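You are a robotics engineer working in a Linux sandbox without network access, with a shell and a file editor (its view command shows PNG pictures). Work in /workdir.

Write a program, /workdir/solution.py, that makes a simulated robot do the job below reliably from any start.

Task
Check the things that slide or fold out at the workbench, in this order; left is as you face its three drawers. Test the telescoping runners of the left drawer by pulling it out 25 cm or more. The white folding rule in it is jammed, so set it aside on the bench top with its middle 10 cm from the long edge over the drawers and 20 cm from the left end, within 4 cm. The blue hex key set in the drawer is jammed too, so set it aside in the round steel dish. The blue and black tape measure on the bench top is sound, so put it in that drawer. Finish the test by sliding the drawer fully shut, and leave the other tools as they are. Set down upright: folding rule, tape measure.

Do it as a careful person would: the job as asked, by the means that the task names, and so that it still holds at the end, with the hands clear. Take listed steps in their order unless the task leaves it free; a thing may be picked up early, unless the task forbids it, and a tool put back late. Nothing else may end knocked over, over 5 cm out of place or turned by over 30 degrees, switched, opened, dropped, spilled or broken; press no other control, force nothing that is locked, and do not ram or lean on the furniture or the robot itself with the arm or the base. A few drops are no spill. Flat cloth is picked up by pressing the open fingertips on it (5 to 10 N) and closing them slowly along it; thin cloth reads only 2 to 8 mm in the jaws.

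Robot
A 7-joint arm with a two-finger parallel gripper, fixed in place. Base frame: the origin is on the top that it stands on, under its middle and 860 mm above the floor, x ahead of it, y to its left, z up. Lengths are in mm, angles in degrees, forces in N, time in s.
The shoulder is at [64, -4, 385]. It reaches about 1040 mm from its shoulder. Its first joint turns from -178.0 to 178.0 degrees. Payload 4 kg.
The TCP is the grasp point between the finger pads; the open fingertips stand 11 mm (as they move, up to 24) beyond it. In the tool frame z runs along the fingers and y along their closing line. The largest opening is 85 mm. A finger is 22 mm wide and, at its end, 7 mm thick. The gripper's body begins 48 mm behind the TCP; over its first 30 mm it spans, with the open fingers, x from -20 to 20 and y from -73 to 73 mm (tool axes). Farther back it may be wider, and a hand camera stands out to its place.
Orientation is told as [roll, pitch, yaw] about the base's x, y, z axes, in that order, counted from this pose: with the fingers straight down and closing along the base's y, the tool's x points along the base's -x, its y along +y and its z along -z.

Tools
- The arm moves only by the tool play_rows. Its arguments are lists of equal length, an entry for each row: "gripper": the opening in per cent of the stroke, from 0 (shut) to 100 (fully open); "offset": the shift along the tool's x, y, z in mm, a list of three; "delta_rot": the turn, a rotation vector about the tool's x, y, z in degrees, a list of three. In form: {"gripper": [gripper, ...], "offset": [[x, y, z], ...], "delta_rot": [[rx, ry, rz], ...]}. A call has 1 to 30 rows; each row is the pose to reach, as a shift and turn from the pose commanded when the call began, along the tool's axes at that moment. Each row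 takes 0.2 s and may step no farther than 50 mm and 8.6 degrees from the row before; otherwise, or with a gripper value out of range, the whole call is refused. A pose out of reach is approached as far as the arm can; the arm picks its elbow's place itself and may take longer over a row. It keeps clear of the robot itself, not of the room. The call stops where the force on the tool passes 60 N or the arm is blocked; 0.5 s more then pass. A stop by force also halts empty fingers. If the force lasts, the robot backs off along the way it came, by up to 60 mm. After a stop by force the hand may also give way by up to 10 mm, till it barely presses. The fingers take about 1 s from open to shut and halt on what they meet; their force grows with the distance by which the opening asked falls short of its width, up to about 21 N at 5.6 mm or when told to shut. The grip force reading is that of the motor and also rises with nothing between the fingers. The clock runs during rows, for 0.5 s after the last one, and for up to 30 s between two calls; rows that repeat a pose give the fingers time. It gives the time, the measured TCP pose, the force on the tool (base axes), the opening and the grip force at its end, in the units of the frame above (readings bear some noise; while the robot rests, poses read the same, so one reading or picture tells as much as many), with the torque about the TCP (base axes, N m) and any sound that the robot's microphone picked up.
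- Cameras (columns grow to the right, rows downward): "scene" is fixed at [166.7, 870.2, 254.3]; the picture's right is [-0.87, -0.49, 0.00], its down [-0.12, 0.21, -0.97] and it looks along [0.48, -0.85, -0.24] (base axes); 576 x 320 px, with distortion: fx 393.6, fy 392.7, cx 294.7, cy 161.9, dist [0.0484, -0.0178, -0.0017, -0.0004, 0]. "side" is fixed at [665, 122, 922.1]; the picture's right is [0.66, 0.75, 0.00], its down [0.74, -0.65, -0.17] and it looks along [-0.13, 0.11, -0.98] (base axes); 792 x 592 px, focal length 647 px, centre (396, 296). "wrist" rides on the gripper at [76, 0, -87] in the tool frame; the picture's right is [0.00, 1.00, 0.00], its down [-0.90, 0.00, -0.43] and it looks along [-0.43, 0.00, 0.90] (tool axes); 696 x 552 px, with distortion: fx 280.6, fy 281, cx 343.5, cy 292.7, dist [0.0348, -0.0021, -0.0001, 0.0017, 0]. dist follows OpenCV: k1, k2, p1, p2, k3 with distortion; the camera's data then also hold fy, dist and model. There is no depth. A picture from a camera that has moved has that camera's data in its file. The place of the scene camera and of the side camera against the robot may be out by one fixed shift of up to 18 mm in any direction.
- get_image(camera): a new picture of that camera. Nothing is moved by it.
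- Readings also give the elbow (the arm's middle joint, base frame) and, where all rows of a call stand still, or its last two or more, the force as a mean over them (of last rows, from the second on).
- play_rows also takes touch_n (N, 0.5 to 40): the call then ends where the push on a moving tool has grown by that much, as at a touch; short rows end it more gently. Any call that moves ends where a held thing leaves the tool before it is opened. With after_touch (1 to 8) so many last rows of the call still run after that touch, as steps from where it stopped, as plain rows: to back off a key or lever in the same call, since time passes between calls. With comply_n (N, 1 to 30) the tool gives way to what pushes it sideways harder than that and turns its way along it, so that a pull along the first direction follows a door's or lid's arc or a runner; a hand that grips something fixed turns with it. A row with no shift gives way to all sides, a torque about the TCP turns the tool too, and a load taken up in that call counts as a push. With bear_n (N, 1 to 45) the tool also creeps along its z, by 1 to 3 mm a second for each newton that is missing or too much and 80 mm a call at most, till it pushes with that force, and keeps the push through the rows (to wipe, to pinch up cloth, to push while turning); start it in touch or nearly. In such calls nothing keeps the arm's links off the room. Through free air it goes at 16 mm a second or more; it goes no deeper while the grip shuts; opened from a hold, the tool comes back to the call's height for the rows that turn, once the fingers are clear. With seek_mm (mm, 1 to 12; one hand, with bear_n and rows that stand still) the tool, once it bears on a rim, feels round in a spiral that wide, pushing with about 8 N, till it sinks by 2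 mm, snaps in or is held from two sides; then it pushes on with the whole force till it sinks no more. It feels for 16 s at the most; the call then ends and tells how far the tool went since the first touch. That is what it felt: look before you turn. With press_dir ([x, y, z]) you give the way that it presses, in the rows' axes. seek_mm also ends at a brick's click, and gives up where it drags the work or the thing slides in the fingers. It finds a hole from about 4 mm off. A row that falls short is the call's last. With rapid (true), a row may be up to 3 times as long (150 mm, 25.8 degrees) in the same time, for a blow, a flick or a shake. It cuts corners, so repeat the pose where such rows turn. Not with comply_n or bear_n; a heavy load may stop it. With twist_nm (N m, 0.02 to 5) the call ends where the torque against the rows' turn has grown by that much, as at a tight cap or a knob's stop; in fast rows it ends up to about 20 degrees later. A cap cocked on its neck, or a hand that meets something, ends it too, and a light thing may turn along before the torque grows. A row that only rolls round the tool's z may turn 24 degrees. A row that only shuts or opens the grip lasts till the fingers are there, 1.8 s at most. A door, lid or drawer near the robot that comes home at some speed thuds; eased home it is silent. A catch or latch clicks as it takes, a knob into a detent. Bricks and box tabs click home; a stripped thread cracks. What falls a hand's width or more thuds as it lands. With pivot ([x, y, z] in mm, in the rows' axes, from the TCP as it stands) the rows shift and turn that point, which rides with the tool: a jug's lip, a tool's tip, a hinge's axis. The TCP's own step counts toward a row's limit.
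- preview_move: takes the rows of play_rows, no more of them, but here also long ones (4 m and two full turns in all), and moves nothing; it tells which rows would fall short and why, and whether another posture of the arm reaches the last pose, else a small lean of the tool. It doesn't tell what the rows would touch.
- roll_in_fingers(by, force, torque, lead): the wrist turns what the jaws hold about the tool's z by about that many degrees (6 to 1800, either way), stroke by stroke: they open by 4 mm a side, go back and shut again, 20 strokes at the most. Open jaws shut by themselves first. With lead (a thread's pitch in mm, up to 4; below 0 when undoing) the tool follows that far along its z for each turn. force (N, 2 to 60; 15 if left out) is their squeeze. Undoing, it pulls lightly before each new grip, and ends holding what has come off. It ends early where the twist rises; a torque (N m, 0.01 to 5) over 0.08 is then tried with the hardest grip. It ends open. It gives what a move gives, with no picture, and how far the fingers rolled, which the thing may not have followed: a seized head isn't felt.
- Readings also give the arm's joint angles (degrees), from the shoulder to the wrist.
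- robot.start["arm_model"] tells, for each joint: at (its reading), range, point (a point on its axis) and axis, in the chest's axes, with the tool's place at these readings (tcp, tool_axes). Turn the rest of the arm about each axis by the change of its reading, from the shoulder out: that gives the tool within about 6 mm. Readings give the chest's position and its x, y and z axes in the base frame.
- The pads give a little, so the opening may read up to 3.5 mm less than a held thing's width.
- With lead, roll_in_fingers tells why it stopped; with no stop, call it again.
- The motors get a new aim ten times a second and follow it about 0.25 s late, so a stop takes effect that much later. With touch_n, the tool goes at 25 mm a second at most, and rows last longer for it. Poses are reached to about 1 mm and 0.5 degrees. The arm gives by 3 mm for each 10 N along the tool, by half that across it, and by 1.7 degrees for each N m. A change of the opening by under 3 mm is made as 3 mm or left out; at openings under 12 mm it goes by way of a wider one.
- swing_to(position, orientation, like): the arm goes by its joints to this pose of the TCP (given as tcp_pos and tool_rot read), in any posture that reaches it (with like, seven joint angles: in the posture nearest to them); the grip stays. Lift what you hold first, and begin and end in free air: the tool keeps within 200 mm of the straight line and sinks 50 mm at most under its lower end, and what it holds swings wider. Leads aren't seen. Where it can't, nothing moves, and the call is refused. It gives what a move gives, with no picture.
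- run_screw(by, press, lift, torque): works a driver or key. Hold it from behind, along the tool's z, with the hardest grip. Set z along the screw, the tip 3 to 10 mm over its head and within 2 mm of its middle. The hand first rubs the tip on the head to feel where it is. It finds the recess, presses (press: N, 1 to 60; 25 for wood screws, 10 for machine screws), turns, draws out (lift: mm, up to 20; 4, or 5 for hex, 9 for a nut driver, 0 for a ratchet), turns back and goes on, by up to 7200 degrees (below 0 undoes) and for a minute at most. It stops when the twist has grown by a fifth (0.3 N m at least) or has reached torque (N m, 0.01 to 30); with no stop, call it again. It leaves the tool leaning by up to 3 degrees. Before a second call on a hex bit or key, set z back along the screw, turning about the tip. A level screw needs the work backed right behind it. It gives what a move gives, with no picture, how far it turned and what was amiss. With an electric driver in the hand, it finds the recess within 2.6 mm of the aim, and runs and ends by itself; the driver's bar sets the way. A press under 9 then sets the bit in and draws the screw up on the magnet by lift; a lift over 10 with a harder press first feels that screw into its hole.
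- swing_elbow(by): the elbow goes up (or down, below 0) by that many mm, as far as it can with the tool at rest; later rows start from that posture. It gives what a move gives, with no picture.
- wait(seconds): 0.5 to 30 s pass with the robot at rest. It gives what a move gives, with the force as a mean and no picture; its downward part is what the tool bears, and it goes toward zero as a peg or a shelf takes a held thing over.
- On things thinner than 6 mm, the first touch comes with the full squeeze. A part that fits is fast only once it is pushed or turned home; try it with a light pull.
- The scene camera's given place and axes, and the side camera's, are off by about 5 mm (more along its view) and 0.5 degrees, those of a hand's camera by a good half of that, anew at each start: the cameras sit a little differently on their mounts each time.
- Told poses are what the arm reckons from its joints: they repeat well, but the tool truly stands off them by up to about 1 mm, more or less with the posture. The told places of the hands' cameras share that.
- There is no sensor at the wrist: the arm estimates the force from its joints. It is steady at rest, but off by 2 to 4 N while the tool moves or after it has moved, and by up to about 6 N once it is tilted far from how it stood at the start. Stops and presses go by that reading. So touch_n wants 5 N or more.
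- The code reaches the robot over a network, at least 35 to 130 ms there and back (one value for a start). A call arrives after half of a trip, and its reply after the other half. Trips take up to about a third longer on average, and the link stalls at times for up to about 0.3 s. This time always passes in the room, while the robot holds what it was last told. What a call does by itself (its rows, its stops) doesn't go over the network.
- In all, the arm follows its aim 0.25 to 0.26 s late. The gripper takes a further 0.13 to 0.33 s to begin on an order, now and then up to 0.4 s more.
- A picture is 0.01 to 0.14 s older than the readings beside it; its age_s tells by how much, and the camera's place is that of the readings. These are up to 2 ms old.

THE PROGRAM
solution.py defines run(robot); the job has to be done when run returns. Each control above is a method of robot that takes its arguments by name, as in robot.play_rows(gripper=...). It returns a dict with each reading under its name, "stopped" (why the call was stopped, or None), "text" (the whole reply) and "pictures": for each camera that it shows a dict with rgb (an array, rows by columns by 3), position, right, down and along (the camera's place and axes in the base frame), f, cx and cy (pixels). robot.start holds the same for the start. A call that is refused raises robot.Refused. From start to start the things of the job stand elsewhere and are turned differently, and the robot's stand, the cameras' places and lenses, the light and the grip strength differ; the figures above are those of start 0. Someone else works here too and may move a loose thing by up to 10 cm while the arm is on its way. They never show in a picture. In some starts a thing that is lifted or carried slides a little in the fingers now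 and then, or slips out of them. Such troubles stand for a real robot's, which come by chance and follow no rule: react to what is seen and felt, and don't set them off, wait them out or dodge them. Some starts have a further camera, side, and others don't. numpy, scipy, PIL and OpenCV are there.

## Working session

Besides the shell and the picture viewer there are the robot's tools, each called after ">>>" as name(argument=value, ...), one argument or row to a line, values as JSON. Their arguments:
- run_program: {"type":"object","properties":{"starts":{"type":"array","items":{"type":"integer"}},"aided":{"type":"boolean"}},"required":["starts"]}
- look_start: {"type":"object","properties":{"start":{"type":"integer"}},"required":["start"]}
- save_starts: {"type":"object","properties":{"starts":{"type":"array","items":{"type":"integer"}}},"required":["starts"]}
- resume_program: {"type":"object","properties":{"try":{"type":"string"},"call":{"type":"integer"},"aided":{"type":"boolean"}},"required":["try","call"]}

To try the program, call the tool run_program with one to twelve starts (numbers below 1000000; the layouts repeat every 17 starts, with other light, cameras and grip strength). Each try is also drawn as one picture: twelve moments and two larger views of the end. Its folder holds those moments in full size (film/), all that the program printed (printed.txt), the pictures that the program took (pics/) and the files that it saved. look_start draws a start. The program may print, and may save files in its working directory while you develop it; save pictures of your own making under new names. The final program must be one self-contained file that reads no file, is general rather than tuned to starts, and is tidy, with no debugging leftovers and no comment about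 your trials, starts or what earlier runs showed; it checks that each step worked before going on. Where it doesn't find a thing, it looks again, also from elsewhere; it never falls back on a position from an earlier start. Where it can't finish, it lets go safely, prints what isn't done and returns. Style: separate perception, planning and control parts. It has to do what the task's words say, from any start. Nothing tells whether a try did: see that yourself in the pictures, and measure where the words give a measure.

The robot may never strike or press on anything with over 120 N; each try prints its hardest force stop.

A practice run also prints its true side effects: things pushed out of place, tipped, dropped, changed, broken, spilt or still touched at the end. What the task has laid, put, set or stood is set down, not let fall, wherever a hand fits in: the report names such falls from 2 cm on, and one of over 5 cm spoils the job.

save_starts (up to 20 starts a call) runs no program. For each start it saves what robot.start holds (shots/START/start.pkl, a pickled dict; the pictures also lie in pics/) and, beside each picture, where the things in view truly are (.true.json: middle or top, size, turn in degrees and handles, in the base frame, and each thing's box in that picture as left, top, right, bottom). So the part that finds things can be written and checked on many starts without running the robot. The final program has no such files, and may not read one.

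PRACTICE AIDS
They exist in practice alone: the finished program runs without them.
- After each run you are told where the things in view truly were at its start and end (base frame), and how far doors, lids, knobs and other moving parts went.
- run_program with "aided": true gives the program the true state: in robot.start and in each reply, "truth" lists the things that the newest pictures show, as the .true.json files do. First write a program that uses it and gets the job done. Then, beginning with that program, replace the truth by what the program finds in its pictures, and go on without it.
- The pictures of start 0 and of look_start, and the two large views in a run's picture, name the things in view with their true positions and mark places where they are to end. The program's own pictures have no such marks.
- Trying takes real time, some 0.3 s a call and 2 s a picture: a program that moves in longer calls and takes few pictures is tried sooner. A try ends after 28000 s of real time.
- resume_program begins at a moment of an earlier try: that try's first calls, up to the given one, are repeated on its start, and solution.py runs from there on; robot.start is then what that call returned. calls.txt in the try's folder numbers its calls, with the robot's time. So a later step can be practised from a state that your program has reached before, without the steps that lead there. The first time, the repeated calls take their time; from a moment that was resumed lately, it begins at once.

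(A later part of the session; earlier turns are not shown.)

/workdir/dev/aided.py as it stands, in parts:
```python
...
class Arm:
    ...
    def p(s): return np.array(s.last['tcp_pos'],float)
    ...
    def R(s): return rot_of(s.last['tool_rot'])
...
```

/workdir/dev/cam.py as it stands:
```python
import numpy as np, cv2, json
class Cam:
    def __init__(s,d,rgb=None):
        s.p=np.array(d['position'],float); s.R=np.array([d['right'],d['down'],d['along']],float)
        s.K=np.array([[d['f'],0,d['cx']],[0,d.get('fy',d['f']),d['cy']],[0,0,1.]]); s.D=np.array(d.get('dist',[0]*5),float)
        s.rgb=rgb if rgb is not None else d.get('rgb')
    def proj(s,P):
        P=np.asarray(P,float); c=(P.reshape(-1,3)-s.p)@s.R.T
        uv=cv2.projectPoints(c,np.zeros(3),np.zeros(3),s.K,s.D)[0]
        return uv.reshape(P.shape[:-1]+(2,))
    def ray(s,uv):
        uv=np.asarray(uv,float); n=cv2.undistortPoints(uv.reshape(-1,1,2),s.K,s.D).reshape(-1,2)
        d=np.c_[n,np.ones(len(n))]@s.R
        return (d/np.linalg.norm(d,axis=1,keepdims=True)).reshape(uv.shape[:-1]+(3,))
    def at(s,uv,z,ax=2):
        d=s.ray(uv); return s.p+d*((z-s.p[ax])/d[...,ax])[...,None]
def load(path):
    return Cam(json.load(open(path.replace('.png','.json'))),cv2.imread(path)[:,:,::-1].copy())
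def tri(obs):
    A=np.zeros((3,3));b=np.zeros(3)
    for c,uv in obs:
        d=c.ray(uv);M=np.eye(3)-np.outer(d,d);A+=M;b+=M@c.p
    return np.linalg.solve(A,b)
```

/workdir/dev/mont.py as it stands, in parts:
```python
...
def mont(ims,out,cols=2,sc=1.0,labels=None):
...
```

```bash
cd /workdir; ls runs/007_start0/*.png | xargs -n1 basename | tr '\n' ' '; cat > dev/t1.py <<'EOF'
import sys,glob,json; sys.path.insert(0,'dev')
from cam import *; from mont import mont
from scipy.spatial.transform import Rotation as Rot
R0=np.diag([-1.,1,-1])
def rot_of(rpy): return Rot.from_euler('xyz',rpy,degrees=True).as_matrix()@R0
def links(w):
    th=np.arccos((w/2-5.7)/57.5)-np.arctan2(44,37); dz=37*np.sin(th)+44*np.cos(th)-44
    kn=(30.6+31.5*np.cos(th)+4.1*np.sin(th),-83.5+31.5*np.sin(th)-4.1*np.cos(th))
    fo=(w/2+25.5,-40+dz); fj=(w/2+7.5,-33.5+dz)
    L=[((w/2+3.5,7.5+dz),(w/2+3.5,-23+dz),3.5,11),((w/2+8,-8+dz),(w/2+12,-26+dz),4,11),(fj,fo,7,13.5),(fo,kn,7,13.5),(kn,(30.6,-83.5),7,13.5),(fj,(13.2,-77.5),6,19.5)]
    out=[]
    for a,b,r,hx in L:
        for s in(1,-1):
            out.append([(x,s*(p[0]+dy),p[1]+dz_) for p in(a,b) for x in(-hx,hx) for dy in(-r,r) for dz_ in(-r,r)])
    out.append([(x,y,z) for x in(-30,30) for y in(-38,38) for z in(-64,-85)])
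    return out
ims=[]
for f in ['runs/007_start0/v06_drawer.png','runs/007_start5/v08_rule_pre.png','runs/007_start9/v09_rule_held.png','runs/007_start16/v19_tape_pre.png']:
    c=load(f); d=json.load(open(f[:-4]+'.json')); R=rot_of(d['rot']); im=c.rgb[:,:,::-1].copy()
    print(R.T@(c.p-d['tcp']))
    for L in links(d['opening']):
        uv=c.proj(np.array(L)@R.T+d['tcp']); cv2.polylines(im,[cv2.convexHull(np.clip(uv,-3000,3000).astype(np.int32))],True,(0,255,0),1)
    dr=[t for t in d['truth'] if t['name']=='left bench drawer'][0]; h=np.array(dr['handles'][0])
    if 'drawer' in f:
        for z in(-52,55):
            P=h+np.array([[-205,-57,z],[205,-57,z],[205,-330,z],[-205,-330,z]]); cv2.polylines(im,[c.proj(P).astype(np.int32)],True,(255,0,255),1)
    ims.append(im)
mont(ims,'view/a.png',2,1.2)
EOF
python3 dev/t1.py
```

```text
film.png v01_survey.png v02_survey.png v03_handle.png v04_handle.png v05_front.png v06_drawer.png v07_rule_above.png v08_rule_pre.png v09_rule_held.png v10_rule_placed.png v11_drawer.png v12_hex_above.png v13_hex_pre.png v14_hex_held.png v15_hex_placed.png v16_drawer.png v17_bench.png v18_tape_above.png v19_tape_pre.png v20_tape_held.png v21_tape_placed.png v22_front.png v23_end.png [ 77.01737792   0.14318451 -87.24610591]
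[ 76.41367993   0.28660064 -87.65681594]
[ 76.56375075  -0.4246365  -87.49486702]
[ 76.61092655  -0.22138286 -86.93357765]
```

View /workdir/view/a.png

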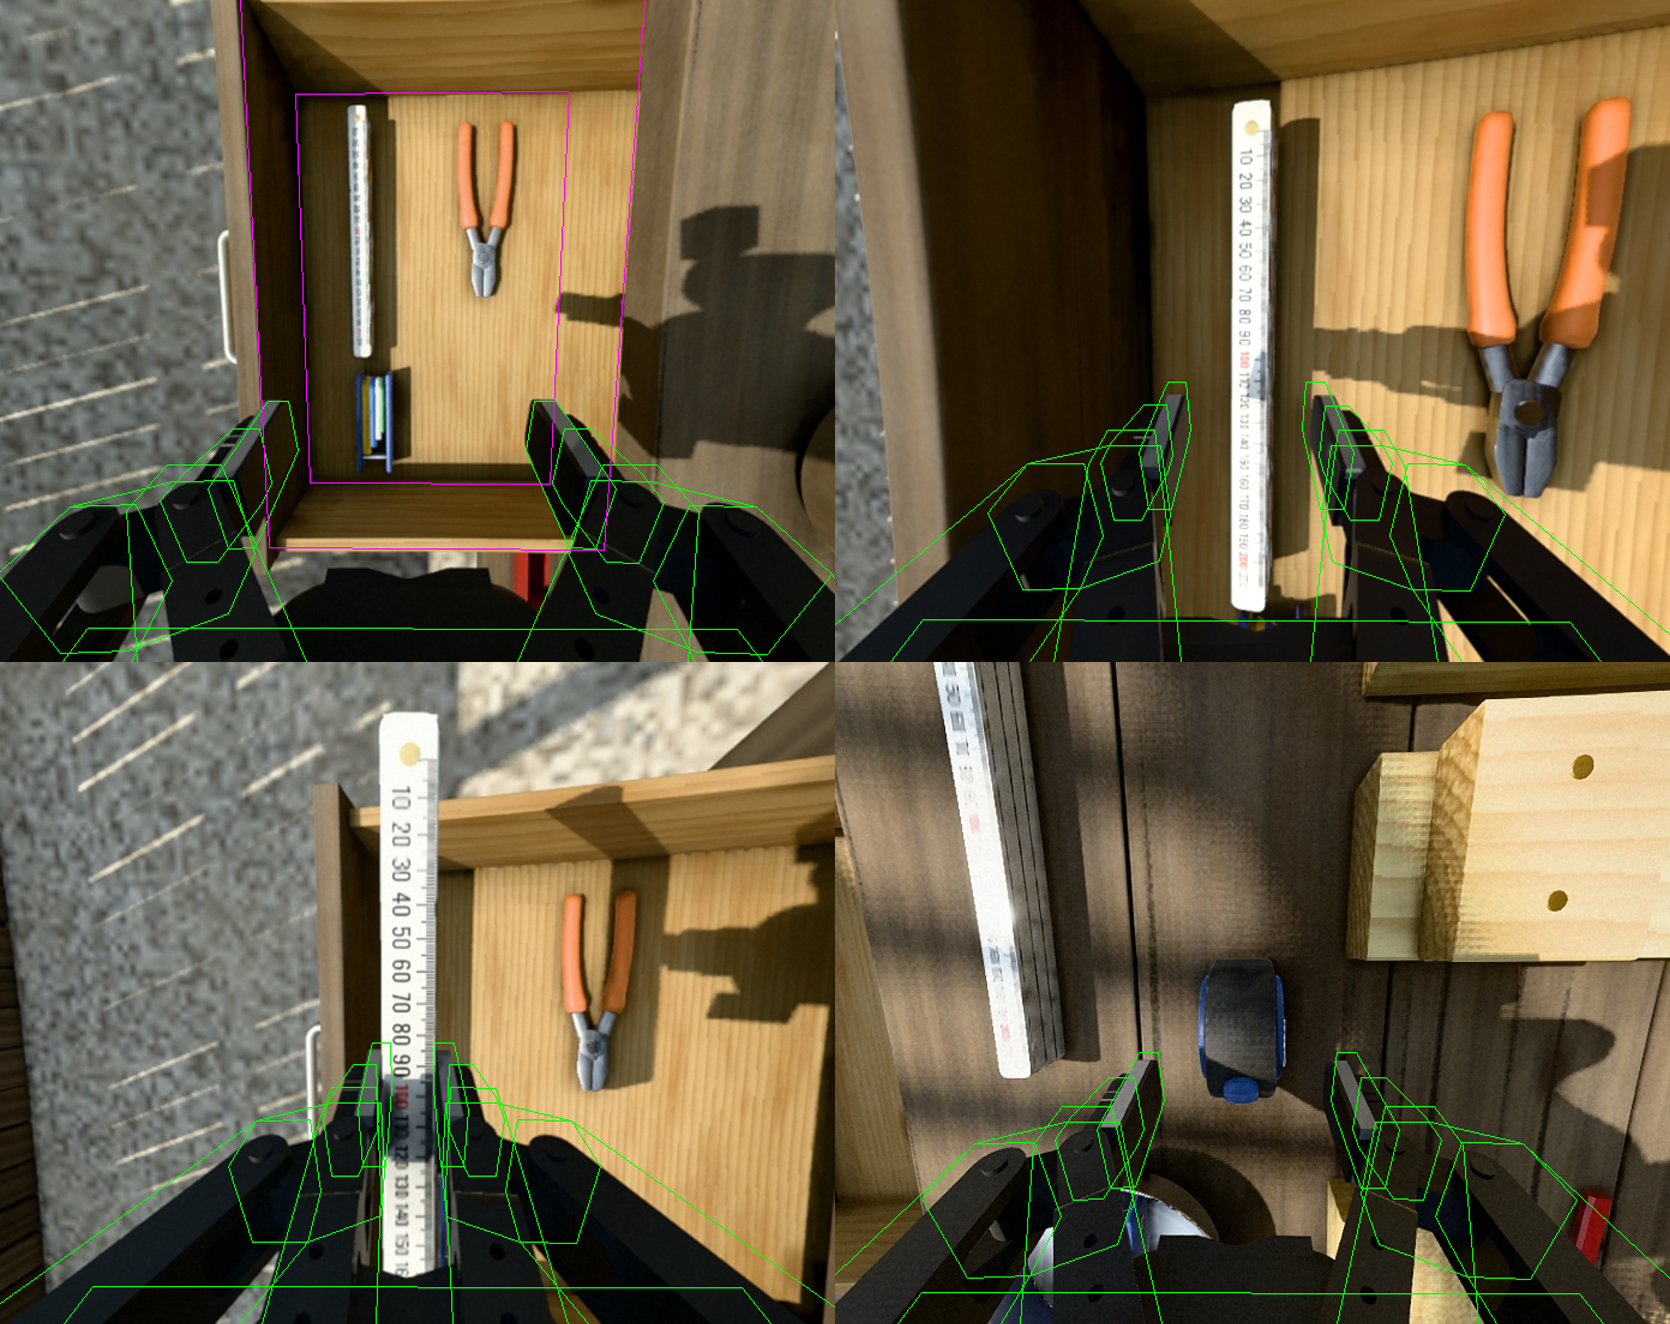

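```bash
cd /workdir; cat > dev/t2.py <<'EOF'
import sys,glob,json; sys.path.insert(0,'dev')
from cam import *; from mont import mont
tag=sys.argv[1]; crop=eval(sys.argv[2]); ims=[]; lab=[]
for d in sorted(glob.glob('runs/007_*')):
    f=sorted(glob.glob(f'{d}/v*_{tag}.png'))[0]
    im=cv2.imread(f); s=cv2.GaussianBlur(im.astype(np.float32),(0,0),1.0)
    w=(s[...,2]-s[...,0])/(s[...,2]+s[...,0]+12)
    cm=cv2.applyColorMap(np.clip((w+0.3)/0.8*255,0,255).astype(np.uint8),cv2.COLORMAP_TURBO)
    y0,y1,x0,x1=crop
    ims.append(np.hstack([im[y0:y1,x0:x1],cm[y0:y1,x0:x1]])); lab.append(d[9:])
mont(ims,'view/a.png',int(sys.argv[3]),float(sys.argv[4]),lab)
EOF
python3 dev/t2.py tape_above 140,400,210,480 4 0.9; cp view/a.png view/b.png; python3 dev/t2.py handle 100,400,230,470 4 0.9
```

```text
(no output)
```

View /workdir/view/b.png

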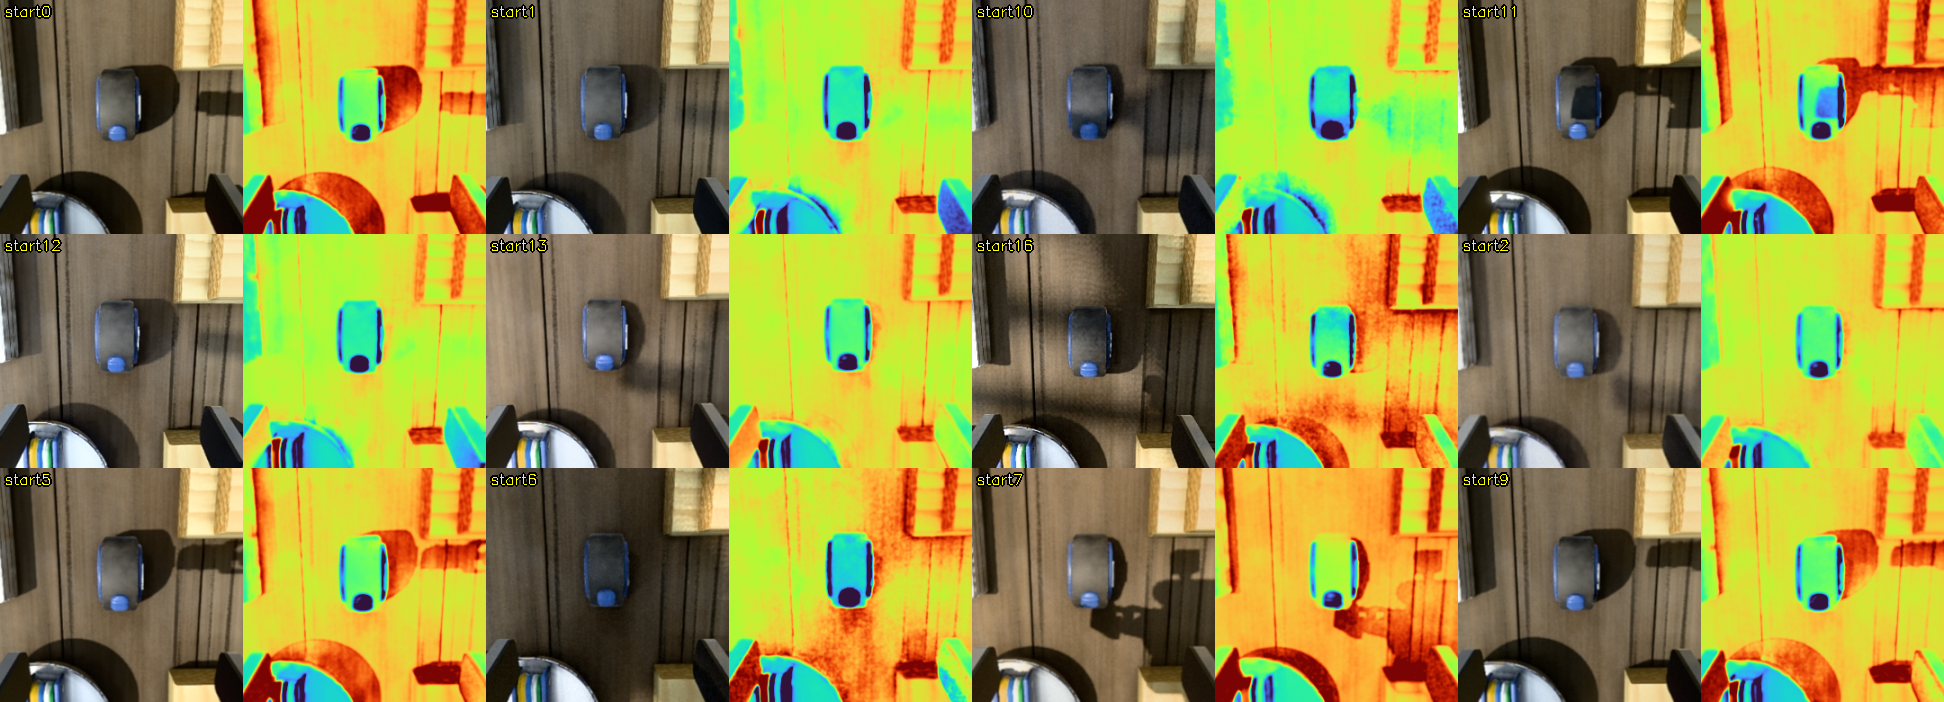

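View /workdir/view/a.png

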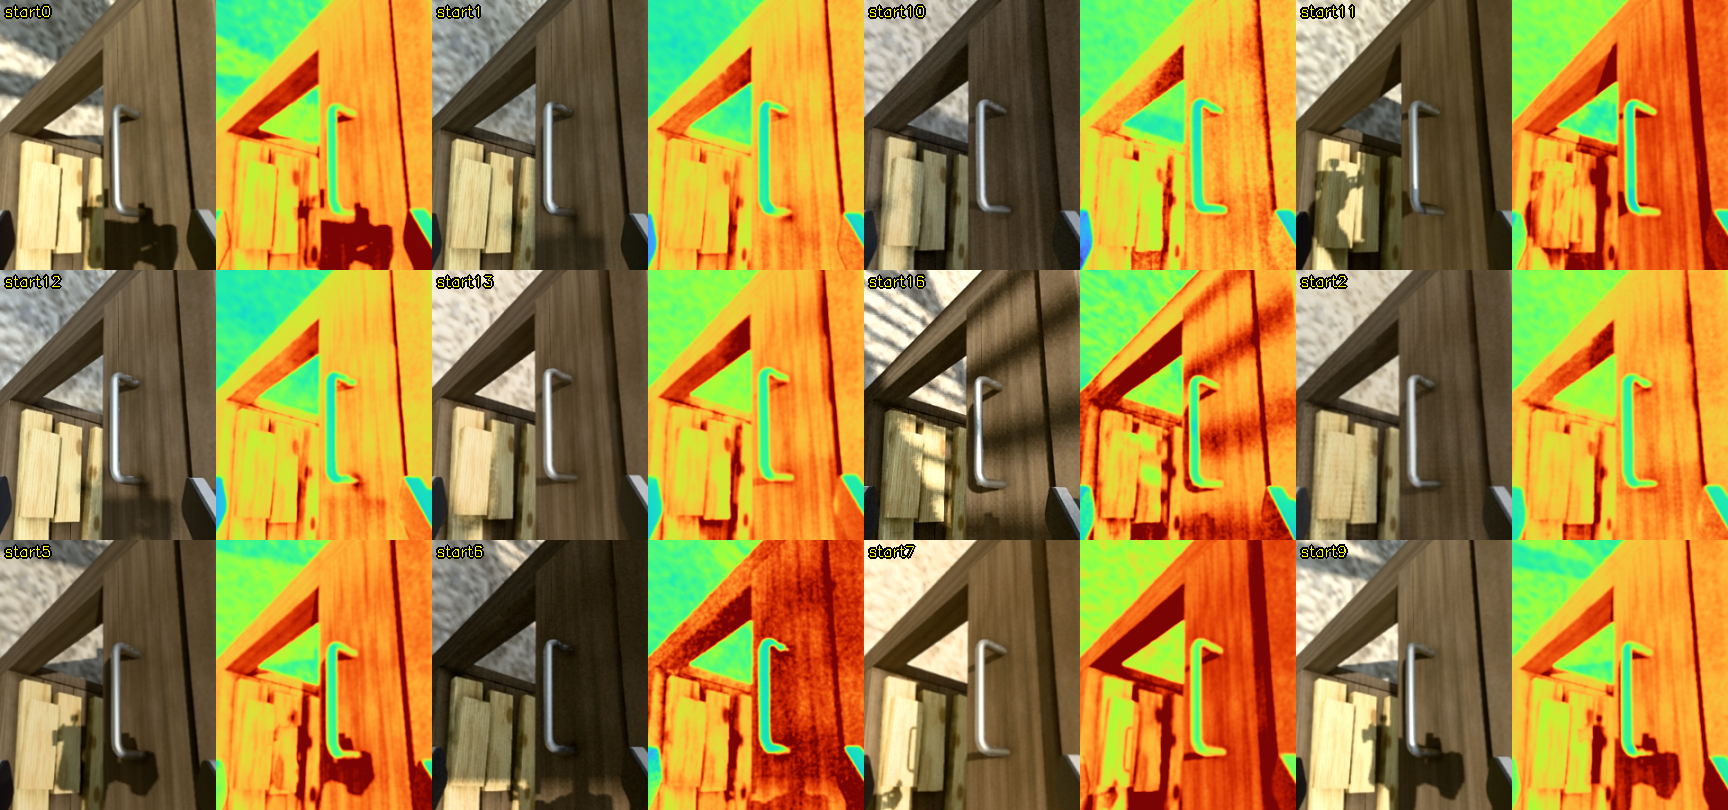

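```bash
cd /workdir; ls; ls dev runs; cat dev/aided.py
```

```text
dev
pics
runs
shots
solution.py
start0
view
dev:
aided.py
base.py
cam.py
mont.py
slips.py
t1.py
t2.py

runs:
002_start0
003_start0
004_start1
004_start2
004_start3
004_start4
004_start5
004_start6
004_start7
004_start8
005_start7
006_start3
007_start0
007_start1
007_start10
007_start11
007_start12
007_start13
007_start16
007_start2
007_start5
007_start6
007_start7
007_start9
import numpy as np, cv2, json
from scipy.spatial.transform import Rotation as Rot
R0=np.diag([-1.,1,-1])
def rot_of(rpy): return Rot.from_euler('xyz',rpy,degrees=True).as_matrix()@R0
def rpy_of(R): return Rot.from_matrix(R@R0).as_euler('xyz',degrees=True)
def Rx(a): return Rot.from_euler('x',a,degrees=True).as_matrix()
def Ry(a): return Rot.from_euler('y',a,degrees=True).as_matrix()
def Rz(a): return Rot.from_euler('z',a,degrees=True).as_matrix()
def hp(r,p,yaw=0): return Rz(yaw)@Rx(-r)@Ry(-p)@Rz(180)@R0
UP=np.array([0,0,1.])
class Lost(Exception): pass
class Arm:
    def __init__(s,robot):
        s.r=robot; s.last=robot.start; s.g=100; s.n=0; s.known={}; s.log=[]; s.held=None; s.note(robot.start)
    @property
    def p(s): return np.array(s.last['tcp_pos'],float)
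    @property
    def R(s): return rot_of(s.last['tool_rot'])
    def note(s,r,tag=''):
        for t in r.get('truth',[]):
            k=s.known.get(t['name'])
            if k and 'centre' in t and 'size' in t and t['name']!=s.held:
                d=np.array(t['centre'])-k['centre']
                if t['centre'][2]<-60 and s.known.get('_dr') is not None:
                    now=[x for x in r['truth'] if x['name']=='left bench drawer']
                    if now: d[1]-=now[0]['now']-k.get('_now',0)
                if np.linalg.norm(d)>6 or abs((t['yaw']-k['yaw']+180)%360-180)>6 or abs(t['tilt']-k['tilt'])>8:
                    print('MOVED',t['name'],k['centre'],k['yaw'],k['tilt'],'->',t['centre'],t['yaw'],t['tilt'],'tcp',s.last['tcp_pos'],'t',s.last['time_s'],tag)
            now=[x for x in r['truth'] if x['name']=='left bench drawer']
            t=dict(t); t['_now']=now[0]['now'] if now else 0
            s.known[t['name']]=t; s.known['_dr']=1
    def play(s,tag='',**kw):
        s.last=l=s.r.play_rows(**kw); s.note(l,tag)
        h=s.known.get(s.held)
        rel=(np.round(s.R.T@(np.array(h['centre'])-s.p)).tolist(),h['yaw'],h['tilt']) if h else ''
        s.log.append(f"{l['time_s']} {tag} {l['tcp_pos']} {l['tool_rot']} F{l['ft_force']} op {l['opening']} {l['grasp_force']} q{l['joint angles']} {l['stopped']} {rel} {l.get('sound','')}")
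        if l['stopped'] and 'left the tool' in l['stopped']:
            print('SLIP',s.held,l['text'].replace('\n','; '),h); 
            if s.held: raise Lost()
        return l
    def move(s,p,R=None,step=40,turn=7,g=None,tag='',**kw):
        if R is None: R=s.R
        if g is not None: s.g=g
        while True:
            d=s.R.T@(np.array(p,float)-s.p); w=Rot.from_matrix(s.R.T@R).as_rotvec(degrees=True)
            n=int(max(1,np.ceil(np.linalg.norm(d)/step),np.ceil(np.linalg.norm(w)/turn)))
            m=min(n,30); t=np.arange(1,m+1)/n
            s.play(tag,gripper=[s.g]*m,offset=np.outer(t,d).tolist(),delta_rot=np.outer(t,w).tolist(),**kw)
            if m==n or s.last['stopped']: return s.last
    def grip(s,mm,n=1):
        s.g=min(100,mm/.85)
        s.play('grip',gripper=[s.g]*n,offset=[[0,0,0]]*n,delta_rot=[[0,0,0]]*n)
    def pic(s,tag):
        r=s.r.get_image(camera='wrist'); s.n+=1; s.note(r,'pic')
        c=r['pictures']['wrist']
        cv2.imwrite(f'v{s.n:02d}_{tag}.png',c['rgb'][:,:,::-1])
        d={k:(v.tolist() if hasattr(v,'tolist') else v) for k,v in c.items() if k!='rgb'}
        d.update(truth=r['truth'],tcp=s.last['tcp_pos'],rot=s.last['tool_rot'],opening=s.last['opening'])
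        json.dump(d,open(f'v{s.n:02d}_{tag}.json','w'))
def pick(a,name,tag,roll,pitch,opening,zgrip,top):
    for k in range(4):
        t=a.known[name]; c=np.array(t['centre']); yaw=(t['yaw']+90)%180-90
        if t['tilt']>20: print('TIPPED',t); return None
        R=hp(roll,pitch,yaw); p=np.array([c[0],c[1],t['foot_top_z'][0]+zgrip])
        q=p-R[:,2]*top
        a.move([a.p[0],a.p[1],max(a.p[2],q[2])]); a.move([q[0],q[1],max(a.p[2],q[2])],R,g=100); a.move(q,R,tag='above'); a.pic(tag+'_above')
        if np.linalg.norm(np.array(a.known[name]['centre'])-c)>4: continue
        a.move(p-R[:,2]*55,R,g=opening/.85,step=25,tag='pre'); a.pic(tag+'_pre')
        if np.linalg.norm(np.array(a.known[name]['centre'])-c)>4: continue
        a.move(p,R,step=10,touch_n=8,tag='down')
        if np.linalg.norm(np.array(a.known[name]['centre'])-c)>4: a.move(q,R); continue
        a.held=name; a.grip(0); return yaw
def carry(a,name,tag,args,goal,zgrip,pitch,zcarry,opening):
    for k in range(4):
        try:
            if pick(a,name,tag,*args) is None: return
            g=goal()
            a.move([a.p[0],a.p[1],zcarry],step=25,tag='lift'); a.pic(tag+'_held')
            g=goal(); R=hp(0,pitch)
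            a.move([g[0],g[1],zcarry],R,step=25,tag='carry')
            g=goal()
            a.move([g[0],g[1],g[2]+zgrip+20],R,step=20,tag='lower')
            a.move([g[0],g[1],g[2]+zgrip-10],R,step=2,touch_n=6,tag='set')
            a.held=None; a.grip(opening)
            a.move(a.p-a.R[:,2]*50,step=15); a.move([a.p[0],a.p[1],max(a.p[2],100)],g=100); a.pic(tag+'_placed'); print('placed',{k:v for k,v in a.known[name].items() if k!='box'}); return
        except Lost:
            a.held=None; a.grip(85); a.move([a.p[0],a.p[1],max(a.p[2],130)]); a.pic(tag+'_lost'); print('after slip',a.known[name])
def handle(a,h,y,r):
    R=hp(r,45); g=h+[-28,y,0]; return g-R[:,2]*3,R
def by_handle(a,h,y0,y1,r0,r1):
    p,R=handle(a,h,y0,r0)
    a.move(p-R[:,2]*90,R,g=40); a.move(p-R[:,2]*35,R)
    a.move(p,R,step=10,touch_n=10,tag='onto handle'); a.grip(0)
    if y1>0: a.move(*handle(a,h,y1,r1),step=15,tag='pull')
    else:
        a.move(*handle(a,h,12,r1),step=15,tag='push'); a.move(*handle(a,h,-8,r1),step=2,touch_n=12,tag='home')
    a.grip(34); a.move(a.p-a.R[:,2]*80,step=20); a.move(a.p+[0,0,70])
def by_front(a,h,y0,y1):
    R=hp(0,15); p=h+[-110,y0-48,58]
    a.move([a.p[0],a.p[1],max(a.p[2],40)]); a.move([p[0]-20,p[1],40],R,g=65); a.move(p-R[:,2]*40,R); a.pic('front'); a.move(p,R,step=10,touch_n=10,tag='onto front'); a.grip(0)
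    a.move(p+[0,y1-y0,0],R,step=15,tag='slide'); a.grip(50); a.move(a.p+[0,0,90],step=25)
    print('front',a.known['left bench drawer']['now'],'for',y1)
def run(robot):
    a=Arm(robot)
    try: job(a,robot)
    finally: open('log.txt','w').write('\n'.join(a.log))
def job(a,robot):
    h=np.array(a.known['left bench drawer']['handles'][0])
    a.move([a.p[0],a.p[1],300])
    a.last=robot.swing_to(position=[540,60,320],orientation=rpy_of(hp(0,25)).tolist(),like=[10,20,0,90,0,50,0]); a.pic('survey')
    a.move([700,-10,300],hp(0,30)); a.pic('survey')
    a.move([h[0]-40,290,120],hp(20,30))
    a.move([h[0]-90,270,-10],hp(40,40)); a.pic('handle')
    a.move([h[0]-110,280,-70],hp(70,45)); a.pic('handle')
    by_handle(a,h,0,170,47,40)
    by_front(a,h,170,300)
    def over():
        a.move([a.p[0],a.p[1],max(a.p[2],100)]); a.move([h[0]-60,290,100],hp(0,20),g=100); a.pic('drawer')
    over()
    carry(a,'folding rule','rule',(-10,20,45,34,150),lambda:np.array([h[0]+140,40,0]),34,20,70,45)
    over()
    carry(a,'hex key set','hex',(-8,5,62,28,150),lambda:np.array(a.known["steel parts dish"]["centre"])*[1,1,0]+[0,0,14],28,5,100,52)
    over()
    a.move([h[0]-20,20,200],hp(0,20)); a.pic('bench')
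    carry(a,'tape measure','tape',(0,15,65,42,140),lambda:np.array([h[0]-90,290,-161]),42,15,110,55)
    by_front(a,h,a.known['left bench drawer']['now'],130)
    by_handle(a,h,130,0,40,47)
    a.move([h[0]-40,290,120],hp(20,30))
    a.move([h[0]-20,60,250],hp(0,25),g=100); a.pic('end')
```

```bash
cd /workdir; cat dev/cam.py dev/mont.py dev/t1.py dev/t2.py; ls runs/007_start0; cat runs/007_start0/v00*.json | head -c 3000
```

```text
import numpy as np, cv2, json
class Cam:
    def __init__(s,d,rgb=None):
        s.p=np.array(d['position'],float); s.R=np.array([d['right'],d['down'],d['along']],float)
        s.K=np.array([[d['f'],0,d['cx']],[0,d.get('fy',d['f']),d['cy']],[0,0,1.]]); s.D=np.array(d.get('dist',[0]*5),float)
        s.rgb=rgb if rgb is not None else d.get('rgb')
    def proj(s,P):
        P=np.asarray(P,float); c=(P.reshape(-1,3)-s.p)@s.R.T
        uv=cv2.projectPoints(c,np.zeros(3),np.zeros(3),s.K,s.D)[0]
        return uv.reshape(P.shape[:-1]+(2,))
    def ray(s,uv):
        uv=np.asarray(uv,float); n=cv2.undistortPoints(uv.reshape(-1,1,2),s.K,s.D).reshape(-1,2)
        d=np.c_[n,np.ones(len(n))]@s.R
        return (d/np.linalg.norm(d,axis=1,keepdims=True)).reshape(uv.shape[:-1]+(3,))
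    def at(s,uv,z,ax=2):
        d=s.ray(uv); return s.p+d*((z-s.p[ax])/d[...,ax])[...,None]
def load(path):
    return Cam(json.load(open(path.replace('.png','.json'))),cv2.imread(path)[:,:,::-1].copy())
def tri(obs):
    A=np.zeros((3,3));b=np.zeros(3)
    for c,uv in obs:
        d=c.ray(uv);M=np.eye(3)-np.outer(d,d);A+=M;b+=M@c.p
    return np.linalg.solve(A,b)
import sys,cv2,numpy as np
def mont(ims,out,cols=2,sc=1.0,labels=None):
    ims=[cv2.imread(i) if isinstance(i,str) else i for i in ims]
    ims=[cv2.resize(i,None,fx=sc,fy=sc,interpolation=cv2.INTER_AREA if sc<1 else cv2.INTER_CUBIC) for i in ims]
    H=max(i.shape[0] for i in ims);W=max(i.shape[1] for i in ims)
    o=[]
    for k,i in enumerate(ims):
        c=np.zeros((H,W,3),np.uint8); c[:i.shape[0],:i.shape[1]]=i if i.ndim==3 else i[...,None]
        if labels: cv2.putText(c,str(labels[k]),(4,16),0,0.5,(0,0,0),3); cv2.putText(c,str(labels[k]),(4,16),0,0.5,(0,255,255),1)
        o.append(c)
    while len(o)%cols: o.append(np.zeros_like(o[0]))
    cv2.imwrite(out,np.vstack([np.hstack(o[j:j+cols]) for j in range(0,len(o),cols)]))
if __name__=='__main__':
    f=sys.argv[4:]
    mont(f,sys.argv[1],int(sys.argv[2]),float(sys.argv[3]),[x.replace('runs/','').replace('/pics','').replace('.png','') for x in f])
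import sys,glob,json; sys.path.insert(0,'dev')
from cam import *; from mont import mont
from scipy.spatial.transform import Rotation as Rot
R0=np.diag([-1.,1,-1])
def rot_of(rpy): return Rot.from_euler('xyz',rpy,degrees=True).as_matrix()@R0
def links(w):
    th=np.arccos((w/2-5.7)/57.5)-np.arctan2(44,37); dz=37*np.sin(th)+44*np.cos(th)-44
    kn=(30.6+31.5*np.cos(th)+4.1*np.sin(th),-83.5+31.5*np.sin(th)-4.1*np.cos(th))
    fo=(w/2+25.5,-40+dz); fj=(w/2+7.5,-33.5+dz)
    L=[((w/2+3.5,7.5+dz),(w/2+3.5,-23+dz),3.5,11),((w/2+8,-8+dz),(w/2+12,-26+dz),4,11),(fj,fo,7,13.5),(fo,kn,7,13.5),(kn,(30.6,-83.5),7,13.5),(fj,(13.2,-77.5),6,19.5)]
    out=[]
    for a,b,r,hx in L:
        for s in(1,-1):
            out.append([(x,s*(p[0]+dy),p[1]+dz_) for p in(a,b) for x in(-hx,hx) for dy in(-r,r) for dz_ in(-r,r)])
    out.append([(x,y,z) for x in(-30,30) for y in(-38,38) for z in(-64,-85)])
    return out
ims=[]
for f in ['runs/007_start0/v06_drawer.png','runs/007_start5/v08_rule_pre.png','runs/007_start9/v09_rule_held.png','runs/007_start16/v19_tape_pre.png']:
    c=load(f); d=json.load(open(f[:-4]+'.json')); R=rot_of(d['rot']); im=c.rgb[:,:,::-1].copy()
    print(R.T@(c.p-d['tcp']))
    for L in links(d['opening']):
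        uv=c.proj(np.array(L)@R.T+d['tcp']); cv2.polylines(im,[cv2.convexHull(np.clip(uv,-3000,3000).astype(np.int32))],True,(0,255,0),1)
    dr=[t for t in d['truth'] if t['name']=='left bench drawer'][0]; h=np.array(dr['handles'][0])
    if 'drawer' in f:
        for z in(-52,55):
            P=h+np.array([[-205,-57,z],[205,-57,z],[205,-330,z],[-205,-330,z]]); cv2.polylines(im,[c.proj(P).astype(np.int32)],True,(255,0,255),1)
    ims.append(im)
mont(ims,'view/a.png',2,1.2)
import sys,glob,json; sys.path.insert(0,'dev')
from cam import *; from mont import mont
tag=sys.argv[1]; crop=eval(sys.argv[2]); ims=[]; lab=[]
for d in sorted(glob.glob('runs/007_*')):
    f=sorted(glob.glob(f'{d}/v*_{tag}.png'))[0]
    im=cv2.imread(f); s=cv2.GaussianBlur(im.astype(np.float32),(0,0),1.0)
    w=(s[...,2]-s[...,0])/(s[...,2]+s[...,0]+12)
    cm=cv2.applyColorMap(np.clip((w+0.3)/0.8*255,0,255).astype(np.uint8),cv2.COLORMAP_TURBO)
    y0,y1,x0,x1=crop
    ims.append(np.hstack([im[y0:y1,x0:x1],cm[y0:y1,x0:x1]])); lab.append(d[9:])
mont(ims,'view/a.png',int(sys.argv[3]),float(sys.argv[4]),lab)
calls.txt
film
film.png
log.txt
pics
printed.txt
solution.py
v01_survey.json
v01_survey.png
v02_survey.json
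v02_survey.png
v03_handle.json
v03_handle.png
v04_handle.json
v04_handle.png
v05_front.json
v05_front.png
v06_drawer.json
v06_drawer.png
v07_rule_above.json
v07_rule_above.png
v08_rule_pre.json
v08_rule_pre.png
v09_rule_held.json
v09_rule_held.png
v10_rule_placed.json
v10_rule_placed.png
v11_drawer.json
v11_drawer.png
v12_hex_above.json
v12_hex_above.png
v13_hex_pre.json
v13_hex_pre.png
v14_hex_held.json
v14_hex_held.png
v15_hex_placed.json
v15_hex_placed.png
v16_drawer.json
v16_drawer.png
v17_bench.json
v17_bench.png
v18_tape_above.json
v18_tape_above.png
v19_tape_pre.json
v19_tape_pre.png
v20_tape_held.json
v20_tape_held.png
v21_tape_placed.json
v21_tape_placed.png
v22_front.json
v22_front.png
v23_end.json
v23_end.pngcat: 'runs/007_start0/v00*.json': No such file or directory
```

```bash
cd /workdir; cat runs/007_start0/v06_drawer.json | head -c 3500; echo; python3 dev/mont.py view/a.png 3 0.75 runs/007_start0/v01_survey.png runs/007_start0/v02_survey.png runs/007_start0/v03_handle.png runs/007_start0/v04_handle.png runs/007_start0/v05_front.png runs/007_start0/v06_drawer.png runs/007_start0/v07_rule_above.png runs/007_start0/v08_rule_pre.png runs/007_start0/v10_rule_placed.png
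```

```text
{"position": [613.3, 290.2, 208.2], "right": [0.0007, -1.0, -0.0048], "down": [-0.9949, -0.0012, 0.101], "along": [-0.101, 0.0047, -0.9949], "f": 280.6, "cx": 343.5, "cy": 292.7, "fy": 281.0, "dist": [0.0348, -0.0021, -0.0001, 0.0017, 0.0], "model": "radial", "age_s": 0.053, "truth": [{"name": "left bench drawer", "centre": [630.0, 232.0, -130.0], "handles": [[630.0, 466.0, -109.0]], "moves": "slides", "axis": [0.0, 1.0, 0.0], "now": 298.0, "shut_open": [0.0, 330.0]}, {"name": "folding rule", "centre": [690.0, 343.0, -144.0], "size": [235.0, 17.0, 34.0], "yaw": 180.0, "tilt": 0, "foot_top_z": [-161.0, -127.0]}, {"name": "hex key set", "centre": [500.0, 333.0, -147.0], "size": [105.0, 36.0, 28.0], "yaw": 180.0, "tilt": 0, "foot_top_z": [-161.0, -133.0]}, {"name": "steel parts dish", "centre": [520.0, 0.0, 21.0], "size": [150.0, 146.0, 42.0], "yaw": 180.0, "tilt": 0, "foot_top_z": [0.0, 42.0]}, {"name": "tape measure", "centre": [680.0, -80.0, 33.0], "size": [72.0, 32.0, 67.0], "yaw": 180.0, "tilt": 1, "foot_top_z": [0.0, 67.0]}, {"name": "left drawer of the workbench", "top": [630.0, 243.0, -161.0], "size": [396.0, 310.0], "yaw": 180.0}, {"name": "pliers", "centre": [719.0, 225.0, -153.0], "size": [173.0, 40.0, 16.0], "yaw": 180.0, "tilt": 1, "foot_top_z": [-163.0, -144.0], "handles": [[760.0, 218.0, -154.0]]}], "tcp": [570.2, 290.8, 100.1], "rot": [-0.3, 19.7, 180.0], "opening": 85.2}
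```

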